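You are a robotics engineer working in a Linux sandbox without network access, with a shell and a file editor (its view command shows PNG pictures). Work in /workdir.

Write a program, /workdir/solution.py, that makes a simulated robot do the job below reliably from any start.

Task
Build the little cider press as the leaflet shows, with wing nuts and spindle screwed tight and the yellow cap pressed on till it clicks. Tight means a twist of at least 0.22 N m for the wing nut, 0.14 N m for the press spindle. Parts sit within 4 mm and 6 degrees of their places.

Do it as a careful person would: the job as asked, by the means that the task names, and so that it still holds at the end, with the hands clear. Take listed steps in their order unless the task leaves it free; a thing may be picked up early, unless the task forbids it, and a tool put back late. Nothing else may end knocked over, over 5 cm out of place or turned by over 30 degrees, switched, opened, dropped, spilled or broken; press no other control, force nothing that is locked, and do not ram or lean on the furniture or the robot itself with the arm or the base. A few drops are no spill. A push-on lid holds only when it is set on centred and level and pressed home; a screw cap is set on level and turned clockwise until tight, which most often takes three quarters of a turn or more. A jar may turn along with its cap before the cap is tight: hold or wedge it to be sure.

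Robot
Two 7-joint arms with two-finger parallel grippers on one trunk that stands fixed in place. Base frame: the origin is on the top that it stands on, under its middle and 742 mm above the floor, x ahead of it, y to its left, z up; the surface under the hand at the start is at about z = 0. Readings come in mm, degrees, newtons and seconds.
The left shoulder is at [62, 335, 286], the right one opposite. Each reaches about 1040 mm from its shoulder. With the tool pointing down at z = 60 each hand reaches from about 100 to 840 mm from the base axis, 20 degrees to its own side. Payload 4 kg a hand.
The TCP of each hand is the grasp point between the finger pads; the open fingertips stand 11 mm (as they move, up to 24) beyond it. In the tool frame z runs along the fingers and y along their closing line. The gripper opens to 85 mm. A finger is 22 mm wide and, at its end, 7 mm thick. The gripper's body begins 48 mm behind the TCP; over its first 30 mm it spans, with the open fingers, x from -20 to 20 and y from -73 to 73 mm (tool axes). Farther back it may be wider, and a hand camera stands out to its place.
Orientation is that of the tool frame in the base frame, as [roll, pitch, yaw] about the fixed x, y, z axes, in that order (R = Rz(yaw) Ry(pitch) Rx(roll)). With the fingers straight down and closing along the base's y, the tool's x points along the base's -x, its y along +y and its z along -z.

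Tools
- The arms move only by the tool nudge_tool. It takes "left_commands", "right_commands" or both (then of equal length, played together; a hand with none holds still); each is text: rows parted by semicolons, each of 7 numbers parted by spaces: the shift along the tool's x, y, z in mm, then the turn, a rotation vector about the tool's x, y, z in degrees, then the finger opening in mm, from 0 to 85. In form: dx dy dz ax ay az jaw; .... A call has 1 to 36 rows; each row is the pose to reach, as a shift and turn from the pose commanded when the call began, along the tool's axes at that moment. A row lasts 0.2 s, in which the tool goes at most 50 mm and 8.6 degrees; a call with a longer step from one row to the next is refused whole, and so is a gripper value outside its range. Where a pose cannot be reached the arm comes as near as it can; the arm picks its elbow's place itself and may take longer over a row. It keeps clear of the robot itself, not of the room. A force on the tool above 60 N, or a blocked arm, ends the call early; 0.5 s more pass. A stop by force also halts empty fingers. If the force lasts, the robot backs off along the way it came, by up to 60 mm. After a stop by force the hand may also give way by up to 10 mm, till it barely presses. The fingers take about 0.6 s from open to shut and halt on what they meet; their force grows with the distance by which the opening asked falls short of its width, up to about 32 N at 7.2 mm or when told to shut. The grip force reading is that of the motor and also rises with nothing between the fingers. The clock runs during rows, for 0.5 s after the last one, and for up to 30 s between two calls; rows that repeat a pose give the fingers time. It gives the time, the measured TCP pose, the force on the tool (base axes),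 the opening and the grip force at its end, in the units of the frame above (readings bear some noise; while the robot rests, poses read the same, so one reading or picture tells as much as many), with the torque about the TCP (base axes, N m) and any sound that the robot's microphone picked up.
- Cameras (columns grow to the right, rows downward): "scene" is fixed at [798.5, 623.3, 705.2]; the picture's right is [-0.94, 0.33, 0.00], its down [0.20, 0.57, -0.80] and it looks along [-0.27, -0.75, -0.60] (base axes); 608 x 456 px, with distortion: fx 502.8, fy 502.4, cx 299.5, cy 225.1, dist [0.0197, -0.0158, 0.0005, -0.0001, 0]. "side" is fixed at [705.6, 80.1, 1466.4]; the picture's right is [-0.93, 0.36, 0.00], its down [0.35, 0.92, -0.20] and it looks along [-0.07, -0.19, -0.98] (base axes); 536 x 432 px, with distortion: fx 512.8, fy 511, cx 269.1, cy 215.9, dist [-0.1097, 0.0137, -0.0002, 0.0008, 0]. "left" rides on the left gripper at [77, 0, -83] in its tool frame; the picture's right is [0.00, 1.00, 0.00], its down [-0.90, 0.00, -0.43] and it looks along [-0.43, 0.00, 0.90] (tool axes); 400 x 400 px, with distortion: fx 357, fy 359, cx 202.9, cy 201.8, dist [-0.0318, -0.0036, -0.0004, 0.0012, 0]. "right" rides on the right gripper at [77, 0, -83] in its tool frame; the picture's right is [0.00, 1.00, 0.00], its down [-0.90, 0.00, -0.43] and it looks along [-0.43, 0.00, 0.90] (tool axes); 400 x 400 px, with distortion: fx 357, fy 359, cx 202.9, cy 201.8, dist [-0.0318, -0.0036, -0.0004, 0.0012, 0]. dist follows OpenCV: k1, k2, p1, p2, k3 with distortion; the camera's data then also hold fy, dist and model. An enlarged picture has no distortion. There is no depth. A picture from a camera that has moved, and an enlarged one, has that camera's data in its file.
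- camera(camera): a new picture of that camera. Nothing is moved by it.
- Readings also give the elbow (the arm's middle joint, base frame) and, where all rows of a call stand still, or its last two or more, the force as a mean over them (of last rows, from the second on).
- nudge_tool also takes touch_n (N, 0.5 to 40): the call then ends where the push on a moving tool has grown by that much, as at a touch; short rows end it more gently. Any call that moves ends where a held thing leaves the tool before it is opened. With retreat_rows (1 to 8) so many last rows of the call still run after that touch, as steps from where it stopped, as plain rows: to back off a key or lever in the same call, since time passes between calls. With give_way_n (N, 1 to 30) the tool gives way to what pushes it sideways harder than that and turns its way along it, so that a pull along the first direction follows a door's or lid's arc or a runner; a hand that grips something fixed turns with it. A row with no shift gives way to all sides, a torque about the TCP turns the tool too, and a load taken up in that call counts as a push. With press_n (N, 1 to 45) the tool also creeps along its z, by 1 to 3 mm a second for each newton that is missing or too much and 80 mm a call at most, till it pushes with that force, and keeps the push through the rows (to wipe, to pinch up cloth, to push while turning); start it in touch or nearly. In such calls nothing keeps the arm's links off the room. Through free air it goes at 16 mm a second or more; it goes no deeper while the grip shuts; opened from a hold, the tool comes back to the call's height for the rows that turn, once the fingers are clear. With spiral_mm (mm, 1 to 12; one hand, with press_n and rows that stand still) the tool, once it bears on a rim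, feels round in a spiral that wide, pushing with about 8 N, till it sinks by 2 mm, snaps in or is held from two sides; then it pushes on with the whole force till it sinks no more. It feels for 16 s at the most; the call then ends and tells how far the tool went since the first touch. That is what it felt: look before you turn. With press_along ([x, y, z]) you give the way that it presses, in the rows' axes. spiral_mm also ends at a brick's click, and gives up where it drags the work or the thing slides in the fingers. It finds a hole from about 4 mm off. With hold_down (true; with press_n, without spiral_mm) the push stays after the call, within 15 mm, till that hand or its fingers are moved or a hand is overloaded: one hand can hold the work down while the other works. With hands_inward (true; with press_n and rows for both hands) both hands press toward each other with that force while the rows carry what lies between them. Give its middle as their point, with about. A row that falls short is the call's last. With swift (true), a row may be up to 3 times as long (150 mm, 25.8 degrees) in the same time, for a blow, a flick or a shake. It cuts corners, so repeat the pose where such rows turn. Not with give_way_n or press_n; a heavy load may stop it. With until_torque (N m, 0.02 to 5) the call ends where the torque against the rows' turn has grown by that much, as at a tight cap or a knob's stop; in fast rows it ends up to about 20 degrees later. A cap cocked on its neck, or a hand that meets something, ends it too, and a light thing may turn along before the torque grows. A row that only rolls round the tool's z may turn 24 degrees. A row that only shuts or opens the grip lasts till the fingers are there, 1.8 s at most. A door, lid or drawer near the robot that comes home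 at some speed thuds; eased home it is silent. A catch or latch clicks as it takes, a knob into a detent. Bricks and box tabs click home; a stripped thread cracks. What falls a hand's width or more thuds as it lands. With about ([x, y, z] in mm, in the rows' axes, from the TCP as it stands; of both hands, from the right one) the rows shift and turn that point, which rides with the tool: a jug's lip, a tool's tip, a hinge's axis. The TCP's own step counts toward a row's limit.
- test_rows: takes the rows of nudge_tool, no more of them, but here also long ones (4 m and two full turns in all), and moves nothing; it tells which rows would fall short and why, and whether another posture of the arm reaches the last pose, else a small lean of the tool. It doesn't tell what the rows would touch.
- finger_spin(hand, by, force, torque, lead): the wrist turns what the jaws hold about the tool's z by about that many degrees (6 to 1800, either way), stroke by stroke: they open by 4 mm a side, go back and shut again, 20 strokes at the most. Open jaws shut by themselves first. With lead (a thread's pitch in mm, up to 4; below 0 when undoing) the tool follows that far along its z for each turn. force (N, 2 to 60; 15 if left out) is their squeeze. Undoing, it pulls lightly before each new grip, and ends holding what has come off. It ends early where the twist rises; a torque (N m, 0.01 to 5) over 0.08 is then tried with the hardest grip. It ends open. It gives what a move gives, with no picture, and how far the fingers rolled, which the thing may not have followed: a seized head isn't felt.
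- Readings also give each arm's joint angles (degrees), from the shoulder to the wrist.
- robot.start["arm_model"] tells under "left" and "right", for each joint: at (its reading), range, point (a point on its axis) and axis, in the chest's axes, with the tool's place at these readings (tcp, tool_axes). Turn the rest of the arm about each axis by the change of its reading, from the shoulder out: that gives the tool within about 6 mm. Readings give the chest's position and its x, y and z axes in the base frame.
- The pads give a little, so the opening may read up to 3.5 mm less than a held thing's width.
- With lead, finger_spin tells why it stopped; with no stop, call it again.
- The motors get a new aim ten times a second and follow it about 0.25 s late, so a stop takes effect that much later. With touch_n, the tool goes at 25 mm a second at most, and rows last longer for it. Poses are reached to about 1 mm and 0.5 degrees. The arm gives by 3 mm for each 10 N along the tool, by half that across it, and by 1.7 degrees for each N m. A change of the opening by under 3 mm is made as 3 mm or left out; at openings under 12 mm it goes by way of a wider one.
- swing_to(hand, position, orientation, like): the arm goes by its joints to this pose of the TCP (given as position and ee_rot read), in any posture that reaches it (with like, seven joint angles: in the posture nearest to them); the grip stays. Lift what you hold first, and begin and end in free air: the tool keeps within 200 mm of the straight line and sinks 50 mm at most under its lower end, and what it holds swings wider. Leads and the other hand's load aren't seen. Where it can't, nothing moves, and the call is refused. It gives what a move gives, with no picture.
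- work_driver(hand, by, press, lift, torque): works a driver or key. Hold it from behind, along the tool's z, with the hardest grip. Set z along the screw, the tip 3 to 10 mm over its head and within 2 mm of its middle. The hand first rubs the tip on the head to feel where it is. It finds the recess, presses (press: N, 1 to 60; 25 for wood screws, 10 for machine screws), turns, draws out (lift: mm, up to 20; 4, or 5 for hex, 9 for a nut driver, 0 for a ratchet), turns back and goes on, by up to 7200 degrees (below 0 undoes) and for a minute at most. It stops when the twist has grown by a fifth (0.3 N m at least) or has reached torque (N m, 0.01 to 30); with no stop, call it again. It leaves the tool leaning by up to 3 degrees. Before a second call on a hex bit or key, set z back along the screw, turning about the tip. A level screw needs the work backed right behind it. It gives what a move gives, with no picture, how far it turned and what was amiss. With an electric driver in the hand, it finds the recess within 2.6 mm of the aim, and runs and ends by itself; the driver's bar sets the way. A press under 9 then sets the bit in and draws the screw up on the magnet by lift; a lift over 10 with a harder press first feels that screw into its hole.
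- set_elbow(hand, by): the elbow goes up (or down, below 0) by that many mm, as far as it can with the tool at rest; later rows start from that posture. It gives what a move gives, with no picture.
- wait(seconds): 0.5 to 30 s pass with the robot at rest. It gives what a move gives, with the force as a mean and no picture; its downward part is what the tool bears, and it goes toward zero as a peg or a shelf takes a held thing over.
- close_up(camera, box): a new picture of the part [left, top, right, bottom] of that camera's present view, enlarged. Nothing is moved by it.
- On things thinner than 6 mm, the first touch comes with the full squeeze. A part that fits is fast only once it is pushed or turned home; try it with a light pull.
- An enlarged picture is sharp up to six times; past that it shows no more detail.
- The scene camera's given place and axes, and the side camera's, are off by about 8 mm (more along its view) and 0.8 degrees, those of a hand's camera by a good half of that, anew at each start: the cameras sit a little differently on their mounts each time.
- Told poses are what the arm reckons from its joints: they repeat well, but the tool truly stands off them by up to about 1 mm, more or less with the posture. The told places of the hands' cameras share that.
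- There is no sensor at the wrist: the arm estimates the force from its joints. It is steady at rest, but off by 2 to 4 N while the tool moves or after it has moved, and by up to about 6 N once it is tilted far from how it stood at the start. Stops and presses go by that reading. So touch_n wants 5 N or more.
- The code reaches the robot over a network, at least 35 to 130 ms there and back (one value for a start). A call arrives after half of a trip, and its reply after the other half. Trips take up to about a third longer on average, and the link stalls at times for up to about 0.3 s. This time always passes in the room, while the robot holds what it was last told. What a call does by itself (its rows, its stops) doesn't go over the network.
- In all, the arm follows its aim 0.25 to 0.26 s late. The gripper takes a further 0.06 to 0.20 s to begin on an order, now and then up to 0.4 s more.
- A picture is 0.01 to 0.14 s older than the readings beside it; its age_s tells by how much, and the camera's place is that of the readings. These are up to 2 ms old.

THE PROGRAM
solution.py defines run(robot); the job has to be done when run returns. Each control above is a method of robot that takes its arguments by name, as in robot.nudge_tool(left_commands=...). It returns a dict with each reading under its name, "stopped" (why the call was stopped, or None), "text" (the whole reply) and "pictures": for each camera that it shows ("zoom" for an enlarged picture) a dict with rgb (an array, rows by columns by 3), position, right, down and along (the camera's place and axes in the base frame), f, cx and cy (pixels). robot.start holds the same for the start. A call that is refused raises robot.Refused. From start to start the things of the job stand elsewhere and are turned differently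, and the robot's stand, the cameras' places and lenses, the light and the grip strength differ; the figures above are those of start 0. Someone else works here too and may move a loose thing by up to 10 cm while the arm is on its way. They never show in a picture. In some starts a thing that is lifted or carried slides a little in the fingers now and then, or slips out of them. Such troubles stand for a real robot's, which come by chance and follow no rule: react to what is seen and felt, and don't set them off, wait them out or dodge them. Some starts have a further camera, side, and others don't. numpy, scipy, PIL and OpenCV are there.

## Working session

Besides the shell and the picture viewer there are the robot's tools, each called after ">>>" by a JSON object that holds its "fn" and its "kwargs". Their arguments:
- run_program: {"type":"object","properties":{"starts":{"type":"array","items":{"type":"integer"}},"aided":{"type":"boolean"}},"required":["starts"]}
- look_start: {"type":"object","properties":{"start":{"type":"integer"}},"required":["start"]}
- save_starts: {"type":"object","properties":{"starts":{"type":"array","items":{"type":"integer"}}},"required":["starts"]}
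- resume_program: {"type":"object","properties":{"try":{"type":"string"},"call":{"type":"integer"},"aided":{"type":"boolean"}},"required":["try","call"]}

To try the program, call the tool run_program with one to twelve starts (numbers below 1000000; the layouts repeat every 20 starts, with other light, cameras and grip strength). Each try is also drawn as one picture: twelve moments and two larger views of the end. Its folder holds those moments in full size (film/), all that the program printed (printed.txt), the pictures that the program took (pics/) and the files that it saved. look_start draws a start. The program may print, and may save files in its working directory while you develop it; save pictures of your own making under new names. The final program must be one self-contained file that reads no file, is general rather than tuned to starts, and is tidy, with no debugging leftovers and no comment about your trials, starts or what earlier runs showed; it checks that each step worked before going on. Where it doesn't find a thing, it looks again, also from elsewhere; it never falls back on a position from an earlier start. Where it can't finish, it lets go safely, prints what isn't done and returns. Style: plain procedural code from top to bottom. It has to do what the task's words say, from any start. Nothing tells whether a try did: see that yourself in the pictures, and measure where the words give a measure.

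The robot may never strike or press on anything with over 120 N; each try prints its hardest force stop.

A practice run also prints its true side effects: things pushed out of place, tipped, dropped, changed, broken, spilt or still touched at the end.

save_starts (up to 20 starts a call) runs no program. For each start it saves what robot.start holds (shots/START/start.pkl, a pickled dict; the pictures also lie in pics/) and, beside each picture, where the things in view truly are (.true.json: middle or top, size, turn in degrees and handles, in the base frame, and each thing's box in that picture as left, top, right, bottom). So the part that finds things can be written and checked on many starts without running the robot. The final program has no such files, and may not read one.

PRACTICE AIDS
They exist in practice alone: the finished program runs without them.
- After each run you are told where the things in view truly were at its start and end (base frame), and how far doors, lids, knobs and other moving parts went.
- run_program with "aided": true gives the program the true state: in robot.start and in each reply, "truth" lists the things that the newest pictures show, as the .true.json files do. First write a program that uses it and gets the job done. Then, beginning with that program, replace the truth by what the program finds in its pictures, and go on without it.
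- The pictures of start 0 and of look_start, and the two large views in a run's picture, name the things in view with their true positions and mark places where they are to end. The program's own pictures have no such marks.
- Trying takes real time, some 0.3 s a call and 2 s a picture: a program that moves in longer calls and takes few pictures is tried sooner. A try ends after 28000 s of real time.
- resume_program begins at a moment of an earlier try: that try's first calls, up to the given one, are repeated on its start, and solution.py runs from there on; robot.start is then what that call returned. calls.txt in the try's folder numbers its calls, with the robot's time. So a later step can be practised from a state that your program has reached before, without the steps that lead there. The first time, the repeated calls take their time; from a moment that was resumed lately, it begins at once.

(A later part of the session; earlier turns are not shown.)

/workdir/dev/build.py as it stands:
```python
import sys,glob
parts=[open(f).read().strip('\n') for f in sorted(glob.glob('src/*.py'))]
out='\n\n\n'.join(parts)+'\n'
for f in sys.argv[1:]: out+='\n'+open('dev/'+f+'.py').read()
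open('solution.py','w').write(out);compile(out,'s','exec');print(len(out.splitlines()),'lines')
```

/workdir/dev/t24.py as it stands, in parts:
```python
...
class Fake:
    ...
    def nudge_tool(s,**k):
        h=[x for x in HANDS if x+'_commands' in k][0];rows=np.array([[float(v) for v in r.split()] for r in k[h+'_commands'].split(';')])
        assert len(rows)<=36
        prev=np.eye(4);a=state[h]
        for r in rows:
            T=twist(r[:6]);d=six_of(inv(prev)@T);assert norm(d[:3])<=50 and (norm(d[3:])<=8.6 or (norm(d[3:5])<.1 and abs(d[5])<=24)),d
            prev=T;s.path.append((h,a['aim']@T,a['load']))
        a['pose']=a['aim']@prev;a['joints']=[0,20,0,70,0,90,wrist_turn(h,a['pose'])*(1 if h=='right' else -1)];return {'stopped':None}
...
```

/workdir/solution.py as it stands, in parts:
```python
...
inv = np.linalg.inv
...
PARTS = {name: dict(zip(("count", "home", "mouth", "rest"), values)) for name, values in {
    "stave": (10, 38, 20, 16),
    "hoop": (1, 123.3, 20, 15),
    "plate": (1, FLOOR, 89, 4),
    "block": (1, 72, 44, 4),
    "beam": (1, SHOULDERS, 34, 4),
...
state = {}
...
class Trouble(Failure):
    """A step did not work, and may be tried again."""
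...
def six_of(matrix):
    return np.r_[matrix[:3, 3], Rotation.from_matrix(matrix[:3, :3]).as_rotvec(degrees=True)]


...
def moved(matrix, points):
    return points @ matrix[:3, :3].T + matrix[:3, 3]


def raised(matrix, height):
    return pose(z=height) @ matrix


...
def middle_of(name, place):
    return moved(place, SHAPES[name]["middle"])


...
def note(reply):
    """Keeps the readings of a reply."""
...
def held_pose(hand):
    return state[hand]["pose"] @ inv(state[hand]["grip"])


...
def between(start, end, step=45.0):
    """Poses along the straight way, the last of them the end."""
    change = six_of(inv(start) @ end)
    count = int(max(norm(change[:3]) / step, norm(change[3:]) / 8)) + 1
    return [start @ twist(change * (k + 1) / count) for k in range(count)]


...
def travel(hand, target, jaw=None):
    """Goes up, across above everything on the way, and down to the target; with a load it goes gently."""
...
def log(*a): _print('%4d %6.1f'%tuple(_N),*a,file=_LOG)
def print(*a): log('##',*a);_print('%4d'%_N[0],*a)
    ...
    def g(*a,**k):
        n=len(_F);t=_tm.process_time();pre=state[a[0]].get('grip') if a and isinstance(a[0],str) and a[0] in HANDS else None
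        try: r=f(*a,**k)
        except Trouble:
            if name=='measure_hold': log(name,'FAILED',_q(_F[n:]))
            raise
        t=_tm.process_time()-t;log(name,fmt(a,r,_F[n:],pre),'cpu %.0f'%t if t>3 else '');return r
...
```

```bash
cd /workdir; grep -hE "left the tool|EXC" runs/02[0-8]_*/log.txt | grep send | sed -E 's/ F \[.*\] w/ w/' | cut -c1-200
```

```text
 656 1126.1   send follow left 18 {} [ 493.8  109.9  226.1  -31.5   -0.2 -179.8] e [-254.47  -37.69   39.68    0.3    -0.15  -58.61] w 0.0 stopped in row 8 (left hand): the held thing left the tool; t
 203  328.7   send follow right 3 {} [ 577.5 -432.   184.4  -89.8   -0.1  180. ] e [-0.38 -0.14 -0.78  0.    0.1  -0.11] w 0.0 stopped in row 3 (right hand): the held thing left the tool; the commande
 803 1395.4   send follow left 21 {} [ 428.8   57.1  287.4  -73.3    0.3 -179.9] e [-127.51   33.15    0.87    0.05   -0.2   -40.18] w 0.0 stopped in row 16 (left hand): the held thing left the tool; 
 313  482.0   send follow left 3 {} [ 563.1  265.6  127.8    0.1   -0.2 -179.9] e [ 0.57 -0.24 -0.45  0.1   0.2  -0.1 ] w 0.0 stopped in row 3 (left hand): the held thing left the tool; the commanded 
 368  575.1   send follow left 18 {} [572.8 267.5 279.9  45.   -8.1 180. ] e [251.68 -40.01 -62.09  -0.12   0.     0.11] w 0.0 stopped in row 8 (left hand): the held thing left the tool; the commanded
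 136  238.0   send follow right 19 {} [ 391.4  -42.4  338.3   82.3    0.3 -179.8] e [-143.25  -86.56 -154.75    0.31   -0.13   34.5 ] w 0.0 stopped in row 10 (right hand): the held thing left the tool
 113  181.8   send travel<insert right 21 [ 577.5 -386.3  191.1  -90.5    0.1 -179.7] e [-74.9 276.9  61.    0.3   0.3 131.8] w 0.0 EXC  
 353  700.2   send travel<insert right 14 [ 438.   110.6  221.9   80.7  -40.  -179.7] e [ 19.8  -0.  -24.2   0.2   0.    0.2] w 0.0 EXC  
1375 3075.9   send lift<fetch right 1 [ 613.3 -145.8   63.4  -89.9    0.2 -179.9] e [-0.2  0.1 -0.2  0.1 -0.2  0. ] w 0.0 EXC  
 538  933.5   send travel<insert right 21 [610.2 124.7  90.9  77.2 -16.  179.9] e [ 130.2 -167.1  125.9   11.7    0.1  -41.5] w 0.0 EXC  
 198  344.2   send lift<fetch right 2 [ 626.3 -391.9  161.6  -90.3    0.1  180. ] e [ 0.2  0.8  0.  -0.  -0.1  0.3] w 0.0 EXC  
 416  678.1   send travel<insert left 21 [465.2 164.1 111.6 -90.1  -0.1 179.8] e [-194.1   57.2  134.8   -0.2    0.1    0.1] w 1.9 EXC  
 418  703.5   send travel<insert left 21 [422.2 206.2 113.4 -89.8   0.3 179.6] e [-188.2   49.3  133.    -0.4   -0.3   -0.1] w 0.0 EXC  
 139  272.1   send lift<fetch right 2 [ 558.9 -346.   161.5  -90.3    0.3 -179.9] e [-0.3 -0.3  0.1  0.1 -0.3  0.1] w 0.0 EXC  
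 348  578.6   send lift<fetch right 2 [ 626.1 -530.2  161.6  -90.2   -0.2  179.7] e [ 0.   0.3  0.  -0.3  0.2  0.1] w 0.0 EXC  
 142  277.7   send travel<insert left 21 [ 383.9  -96.8  251.  -102.3   -0.2 -179.8] e [-13.3 130.9   0.4   0.    0.3  84.9] w 0.0 EXC  
 399  862.6   send lift<fetch right 2 [ 411.3 -192.9  162.4   44.9    0.1  180. ] e [-0.   0.3 -0.8  0.  -0.1  0.2] w 0.0 EXC  
1401 2973.0   send roll<spin_down left 8 [ 432.1   72.   219.4 -125.3    0.1 -179.9] e [  0.6  -0.3  -0.1   0.3   0.2 179.9] w 45.5 EXC  
 220  378.6   send lift<fetch right 2 [ 558.5 -437.2  162.4  -90.2   -0.2 -179.9] e [-0.4  0.5 -0.8  0.1  0.2  0.3] w 0.0 EXC  
 276  468.3   send lift<fetch right 2 [ 627.4 -484.3  161.7  -90.     0.   180. ] e [ 0.  -0.4 -0.1  0.   0.  -0.2] w 0.0 EXC  
 389  652.1   send travel<insert left 21 [ 437.2  188.6  112.2  -90.2    0.2 -180. ] e [-220.2   85.8  134.3   -0.    -0.2    0.1] w 16.5 stopped in row 4 (left hand): the held thing left the tool  
 390  653.7   send travel<set_down left 3 [ 426.5  194.1   98.4  -90.2    0.2 -180. ] e [ 0.7 -0.2  0.3  0.  -0.2  0.1] w 0.0 EXC  
```

```bash
cd /workdir; cat > dev/drop2.py <<'E'

# ---- dev: forced drops early in the carry
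import os as _os
_rng=np.random.default_rng(int.from_bytes(_os.urandom(4),'little'))
_pool=['stave','stave','stave','hoop','plate','block','beam','nut','nut','nut','spindle','spindle','handle','cap','cap']
DROPS={}
for _n in _rng.choice(_pool,3,replace=False):
    _l=DROPS.setdefault(str(_n),[0]*PARTS[_n]['count']);_l.insert(int(_rng.integers(PARTS[_n]['count'])),1)
_GUARD[:]=[8000,2000]
log('DROPS',DROPS)
_insert=insert
def insert(hand,goal):
    arm=state[hand];name=arm['load']
    if DROPS.get(name) and DROPS[name].pop(0):
        rec=[];g=globals();f=g['follow']
        class Stop(Exception): pass
        def grab(h,poses,jaw=None): rec.extend(poses);raise Stop
        g['follow']=grab
        try: travel(hand,raised(goal@arm['grip'],PARTS[name]['mouth']+15))
        except Stop: pass
        g['follow']=f
        k=int(_rng.choice([0,0,2,4,7,10,14,18]));arm['load']=None
        rows=(between(arm['aim'],rec[0])[:-1]+rec)[:k+1]
        text='; '.join(' '.join('%.3f'%v for v in [*six_of(inv(arm['aim'])@p),0 if i<len(rows)-2 else 85]) for i,p in enumerate(rows))
        r=note(state['robot'].nudge_tool(**{hand+'_commands':text}));arm.update(aim=arm['pose'],jaw=85)
        state['trail']=middle_of(name,held_pose(hand));log('FORCED DROP',name,k,moved(inv(arm['press']),state['trail']).round(),r.get('heard'))
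        raise Trouble('forced drop '+name)
    return _insert(hand,goal)
E
python3 dev/build.py hook drop2; cd /tmp && mkdir -p tt && cd tt && python3 -c "
exec(open('/workdir/solution.py').read()); print(DROPS)"; cd /workdir; timeout 550 python3 dev/t24.py 2>&1 | tail -3
```

```text
1764 lines
   0 {'stave': [0, 1, 0, 0, 1, 0, 0, 0, 0, 0, 0, 0], 'nut': [1, 0, 0]}
23_13 spindle left hand 15 load 15 rows 20 y 0..150 zmax 291 strain 3 0.9s
23_13 handle left hand 2 load 15 rows 24 y 0..110 zmax 274 strain 0 0.7s
23_13 cap left hand 2 load 15 rows 27 y -0..92 zmax 274 strain 3 0.9s
```

```bash
cd /workdir; ls src dev runs; wc -l src/* solution.py; cat dev/hook.py; cat dev/drop2.py
```

```text
dev:
X.pkl
Xl.pkl
Xr.pkl
build.py
drop.py
drop2.py
e1.py
e2.py
e3.py
e4.py
e5.py
e50.py
e51.py
e52.py
ed.py
f1.py
f10.py
f2.py
f3.py
f4.py
f5.py
f6.py
f7.py
f8.py
f9.py
g.py
hook.py
ix_022_start0.pkl
ix_022_start1.pkl
ix_022_start2.pkl
ix_022_start3.pkl
ix_022_start4.pkl
ix_022_start5.pkl
ix_023_start10.pkl
ix_023_start11.pkl
ix_023_start12.pkl
ix_023_start13.pkl
ix_023_start14.pkl
ix_023_start15.pkl
ix_023_start8.pkl
ix_023_start9.pkl
ix_024_start12.pkl
ix_024_start14.pkl
ix_024_start16.pkl
ix_024_start17.pkl
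ix_024_start18.pkl
ix_024_start19.pkl
ix_024_start8.pkl
ix_024_start9.pkl
ix_027_start20.pkl
ix_027_start21.pkl
ix_027_start22.pkl
ix_027_start23.pkl
ix_027_start25.pkl
ix_027_start26.pkl
ix_027_start27.pkl
ix_027_start28.pkl
ix_027_start29.pkl
ix_028_start30.pkl
ix_028_start31.pkl
ix_028_start32.pkl
ix_028_start33.pkl
ix_028_start34.pkl
ix_028_start35.pkl
ix_028_start36.pkl
ix_028_start37.pkl
ix_028_start38.pkl
ix_028_start39.pkl
ix_028_start40.pkl
ix_028_start41.pkl
ld.py
leaf.py
lib0.py
m.png
m1.png
m2.png
mem.txt
mont.py
mos.py
mounts0.pkl
mounts1.pkl
scenes0.png
scenes1.png
show.py
st.py
state0.pkl
state5.pkl
sv.py
t1.py
t10.py
t11.py
t12.py
t13.py
t14.py
t15.py
t16.py
t17.py
t18.py
t19.py
t2.py
t20.py
t21.py
t22.py
t23.py
t24.py
t25.py
t26.py
t27.py
t3.py
t4.py
t40.py
t41.py
t42.py
t43.py
t44.py
t45.py
t46.py
t47.py
t5.py
t6.py
t7.py
t8.py
t9.py
tab.py
tq.py
vis0.py
x1.py
x10.py
x11.py
x12.py
x13.py
x2.py
x3.py
x4.py
x5.py
x6.py
x7.py
x8.py
x9.py
xl.py

runs:
002_start0
003_start0
004_start0
005_start0
006_start0
007_start0
008_start0
008_start5
009_start0
010_start0
011_start0
012_start0
013_start0
014_start0
015_start0
016_start0
017_start0
018_start0
019_start0
019_start5
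020_start1
020_start2
020_start3
020_start4
020_start6
020_start7
021_start0
021_start2
021_start6
022_start0
022_start1
022_start2
022_start3
022_start4
022_start5
023_start10
023_start11
023_start12
023_start13
023_start14
023_start15
023_start8
023_start9
024_start12
024_start14
024_start16
024_start17
024_start18
024_start19
024_start8
024_start9
025_start8
026_start8
027_start20
027_start21
027_start22
027_start23
027_start25
027_start26
027_start27
027_start28
027_start29
028_start30
028_start31
028_start32
028_start33
028_start34
028_start35
028_start36
028_start37
028_start38
028_start39
028_start40
028_start41

src:
10_head.py
20_shapes.py
30_vision.py
40_motion.py
50_find.py
60_handle.py
70_steps.py
   141 src/10_head.py
   216 src/20_shapes.py
   218 src/30_vision.py
   291 src/40_motion.py
   261 src/50_find.py
   312 src/60_handle.py
   190 src/70_steps.py
  1764 solution.py
  3393 total

# ---- dev hook
import pickle as _pk, time as _tm, sys as _sys, traceback as _tb
np.set_printoptions(suppress=True,precision=2,linewidth=250,legacy='1.25')
_V=[];_T0=_tm.time();_N=[0,0.0];_LOG=open('log.txt','w',buffering=1)
_print=print;_GUARD=[7500,1400]
def log(*a): _print('%4d %6.1f'%tuple(_N),*a,file=_LOG)
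def print(*a): log('##',*a);_print('%4d'%_N[0],*a)
def P6(m): return None if m is None else np.r_[m[:3,3],Rotation.from_matrix(m[:3,:3]).as_euler('xyz',degrees=True)[::-1]].round(1)
def _who(k=2):
    f=_sys._getframe(k);out=[]
    while f and len(out)<2:
        if f.f_code.co_name not in('g','<genexpr>','<listcomp>','follow','glide','look_around','send','look'): out.append(f.f_code.co_name)
        f=f.f_back
    return '<'.join(out)
_look=look
def look(hand,*a,**k):
    v=_look(hand,*a,**k);v['n']=len(_V);v['hand']=hand;v['width']=state[hand]['width'];_V.append(v['n']);v['by']=_who();v['call']=_N[0]
    with open('views.pkl','ab') as f: _pk.dump({k:v[k] for k in('pose','tool','f','centre','rgb','n','hand','width','by','call')},f)
    return v
_fit=fit;_F=[]
def fit(views,thing,place,*a,**k):
    r=_fit(views,thing,place,*a,**k)
    name=[n for n,s in SHAPES.items() if s is thing]
    d=dict(name=name[0] if name else '?',views=[v.get('n') for v in views],cams=[v['pose'] for v in views],start=place,place=r[0],q=r[1]);_F.append(d)
    with open('fits.pkl','ab') as f: _pk.dump(d,f)
    return r
_send=send
def send(hand,poses,jaw=None,**o):
    who=_who();a=state[hand];r=None
    try:
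        r=_send(hand,poses,jaw,**o);return r
    finally:
        e=six_of(inv(poses[-1])@a['pose']);stop=(r['stopped'] if r else 'EXC') or ''
        extra={k:v for k,v in (r or {}).items() if not k.startswith(('left','right','chest','text','time','stopped','pictures','stops so')) or 'short' in k}
        if stop or np.abs(e).max()>2.5 or extra or who.startswith(('tighten','press_on')) or (who.startswith('roll') and jaw==0) or (a['load'] and abs(a['width']-a['pinch']['width'])>2.5 and a['jaw']==0):
            log('  send',who,hand,len(poses),P6(a['pose']),'e',e.round(1),'F',a['force'].round(1),'T',a['torque'],'w',a['width'],stop.replace('the force on the tool changed by as much as was asked','touch').split(';')[0][:90],extra or '', a['joints'] if np.abs(e).max()>2.5 and not stop else '')
def _wrap(name,fmt):
    f=globals()[name]
    def g(*a,**k):
        n=len(_F);t=_tm.process_time();pre=state[a[0]].get('grip') if a and isinstance(a[0],str) and a[0] in HANDS else None
        try: r=f(*a,**k)
        except Trouble:
            if name=='measure_hold': log(name,'FAILED',_q(_F[n:]))
            raise
        t=_tm.process_time()-t;log(name,fmt(a,r,_F[n:],pre),'cpu %.0f'%t if t>3 else '');return r
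    globals()[name]=g
_q=lambda F:'v%s q'%(F[-1]['views'] if F else '')+' '.join('%.2f'%f['q'] for f in F[:9])
_D=lambda a,b:None if b is None else six_of(inv(a)@b).round(1)
_wrap('inspect',lambda a,r,F,p:f"{a[0]} {a[1]} {P6(r)} d {_D(a[2],r)} {_q(F)}")
_wrap('measure_hold',lambda a,r,F,p:f"{a[0]} {state[a[0]]['load']} w {state[a[0]]['width']} d {_D(p,state[a[0]]['grip'])} free {_D(p,inv(max(F[1:],key=lambda f:f['q'])['place'])@r['tool'])} {_q(F)}")
_wrap('locate',lambda a,r,F,p:f"{a[1]} {a[2]} {_D(a[3],r)} {_q(F)}")
_J=[];_judged=judged
def judged(*a): r=_judged(*a);_J.append(r);return r
def _M(n,P): return np.r_[middle_of(n,inv(state['left']['press'])@P),tilt_of(P)].round().astype(int).tolist()
_wrap('spot',lambda a,r,F,p:f"{a[1]} v{[v['n'] for v in a[0]]} "+' '.join('%.2f%s'%([q for Q,q in _J if Q is P][0],_M(a[1],P)) for P in r[:PARTS[a[1]]['count']+2]))
_wrap('pin_down',lambda a,r,F,p:f"{a[1]} {None if r is None else (_M(a[1],r),P6(r))} v{F[-1]['views']} best %.2f raw %.2f"%(max(q for _,q in _J[-len(F):]),max(f['q'] for f in F)))
_wrap('search',lambda a,r,F,p:f"{a[0]} {moved(inv(state['left']['press']),a[1]).round()} {r} missing {missing(a[0])}")
_wrap('find_leaflet',lambda a,r,F,p:f"{_q(F)} {[(n,P6(P)) for n,P in state['shunned'][1:]]}")
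_wrap('drag',lambda a,r,F,p:f"{a[0]} {r} trail {state['trail']}")
_wrap('resting_place',lambda a,r,F,p:f"{_M(state[a[0]]['load'],r)}")
_wrap('plan',lambda a,r,F,p:f"{a[0]} {len(a[2])} goals "+('None' if r is None else f"{r[0]} w{r[2]['width']}/{r[2]['opening']} grip {P6(r[3])} tool {P6(r[1]@r[3])} joints {state[r[0]]['joints']}"))
_wrap('calibrate',lambda a,r,F,p:f"{a[0]} {r} {P6(state[a[0]]['press'])} {six_of(inv(state[a[0]]['told mount'])@state[a[0]]['mount'])}")
_wrap('tighten',lambda a,r,F,p:f"{(a[0],round(float(a[2]),3))} {r}")
_let_go=let_go
def let_go(hand,*a):
    if state[hand]['load']: log('let_go',state[hand]['load'],'in press frame',P6(inv(state[hand]['press'])@held_pose(hand)))
    return _let_go(hand,*a)
def dump_state(name='state.pkl'):
    _pk.dump({k:v for k,v in state.items() if k!='robot'},open(name,'wb'))
def load_state(robot,path):
    state.update(_pk.load(open(path,'rb')));state['robot']=robot;state.setdefault('searches',0)
    note(robot.wait(seconds=.5))
    for h in HANDS: state[h]['aim']=state[h]['pose']
class _R:
    def __init__(s,r): s.r=r;s.start=r.start;s.Refused=r.Refused
    def __getattr__(s,n):
        def f(*a,**k):
            if _tm.time()-_T0>_GUARD[0] or _N[0]>_GUARD[1]: raise RuntimeError('dev guard')
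            x=getattr(s.r,n)(*a,**k);_N[0]+=1;_N[1]=x.get('time_s',_N[1])
            if n=='swing_to': log('swing',x[k['hand']+'_joint angles'])
            return x
        return f
_whereabouts=whereabouts
def whereabouts(name):
    log('=====',name,'real %.0f'%(_tm.time()-_T0))
    if name!='stave' or len(state['built'])==1 or state['trail'] is not None: dump_state('state_%d.pkl'%_N[0])
    return _whereabouts(name)
_run=run
def run(robot):
    try: _run(_R(robot))
    except Exception: log(_tb.format_exc());_print(_tb.format_exc()[-600:])
    log('end real %.0f'%(_tm.time()-_T0));dump_state()

# ---- dev: forced drops early in the carry
import os as _os
_rng=np.random.default_rng(int.from_bytes(_os.urandom(4),'little'))
_pool=['stave','stave','stave','hoop','plate','block','beam','nut','nut','nut','spindle','spindle','handle','cap','cap']
DROPS={}
for _n in _rng.choice(_pool,3,replace=False):
    _l=DROPS.setdefault(str(_n),[0]*PARTS[_n]['count']);_l.insert(int(_rng.integers(PARTS[_n]['count'])),1)
_GUARD[:]=[8000,2000]
log('DROPS',DROPS)
_insert=insert
def insert(hand,goal):
    arm=state[hand];name=arm['load']
    if DROPS.get(name) and DROPS[name].pop(0):
        rec=[];g=globals();f=g['follow']
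        class Stop(Exception): pass
        def grab(h,poses,jaw=None): rec.extend(poses);raise Stop
        g['follow']=grab
        try: travel(hand,raised(goal@arm['grip'],PARTS[name]['mouth']+15))
        except Stop: pass
        g['follow']=f
        k=int(_rng.choice([0,0,2,4,7,10,14,18]));arm['load']=None
        rows=(between(arm['aim'],rec[0])[:-1]+rec)[:k+1]
        text='; '.join(' '.join('%.3f'%v for v in [*six_of(inv(arm['aim'])@p),0 if i<len(rows)-2 else 85]) for i,p in enumerate(rows))
        r=note(state['robot'].nudge_tool(**{hand+'_commands':text}));arm.update(aim=arm['pose'],jaw=85)
        state['trail']=middle_of(name,held_pose(hand));log('FORCED DROP',name,k,moved(inv(arm['press']),state['trail']).round(),r.get('heard'))
        raise Trouble('forced drop '+name)
    return _insert(hand,goal)
```

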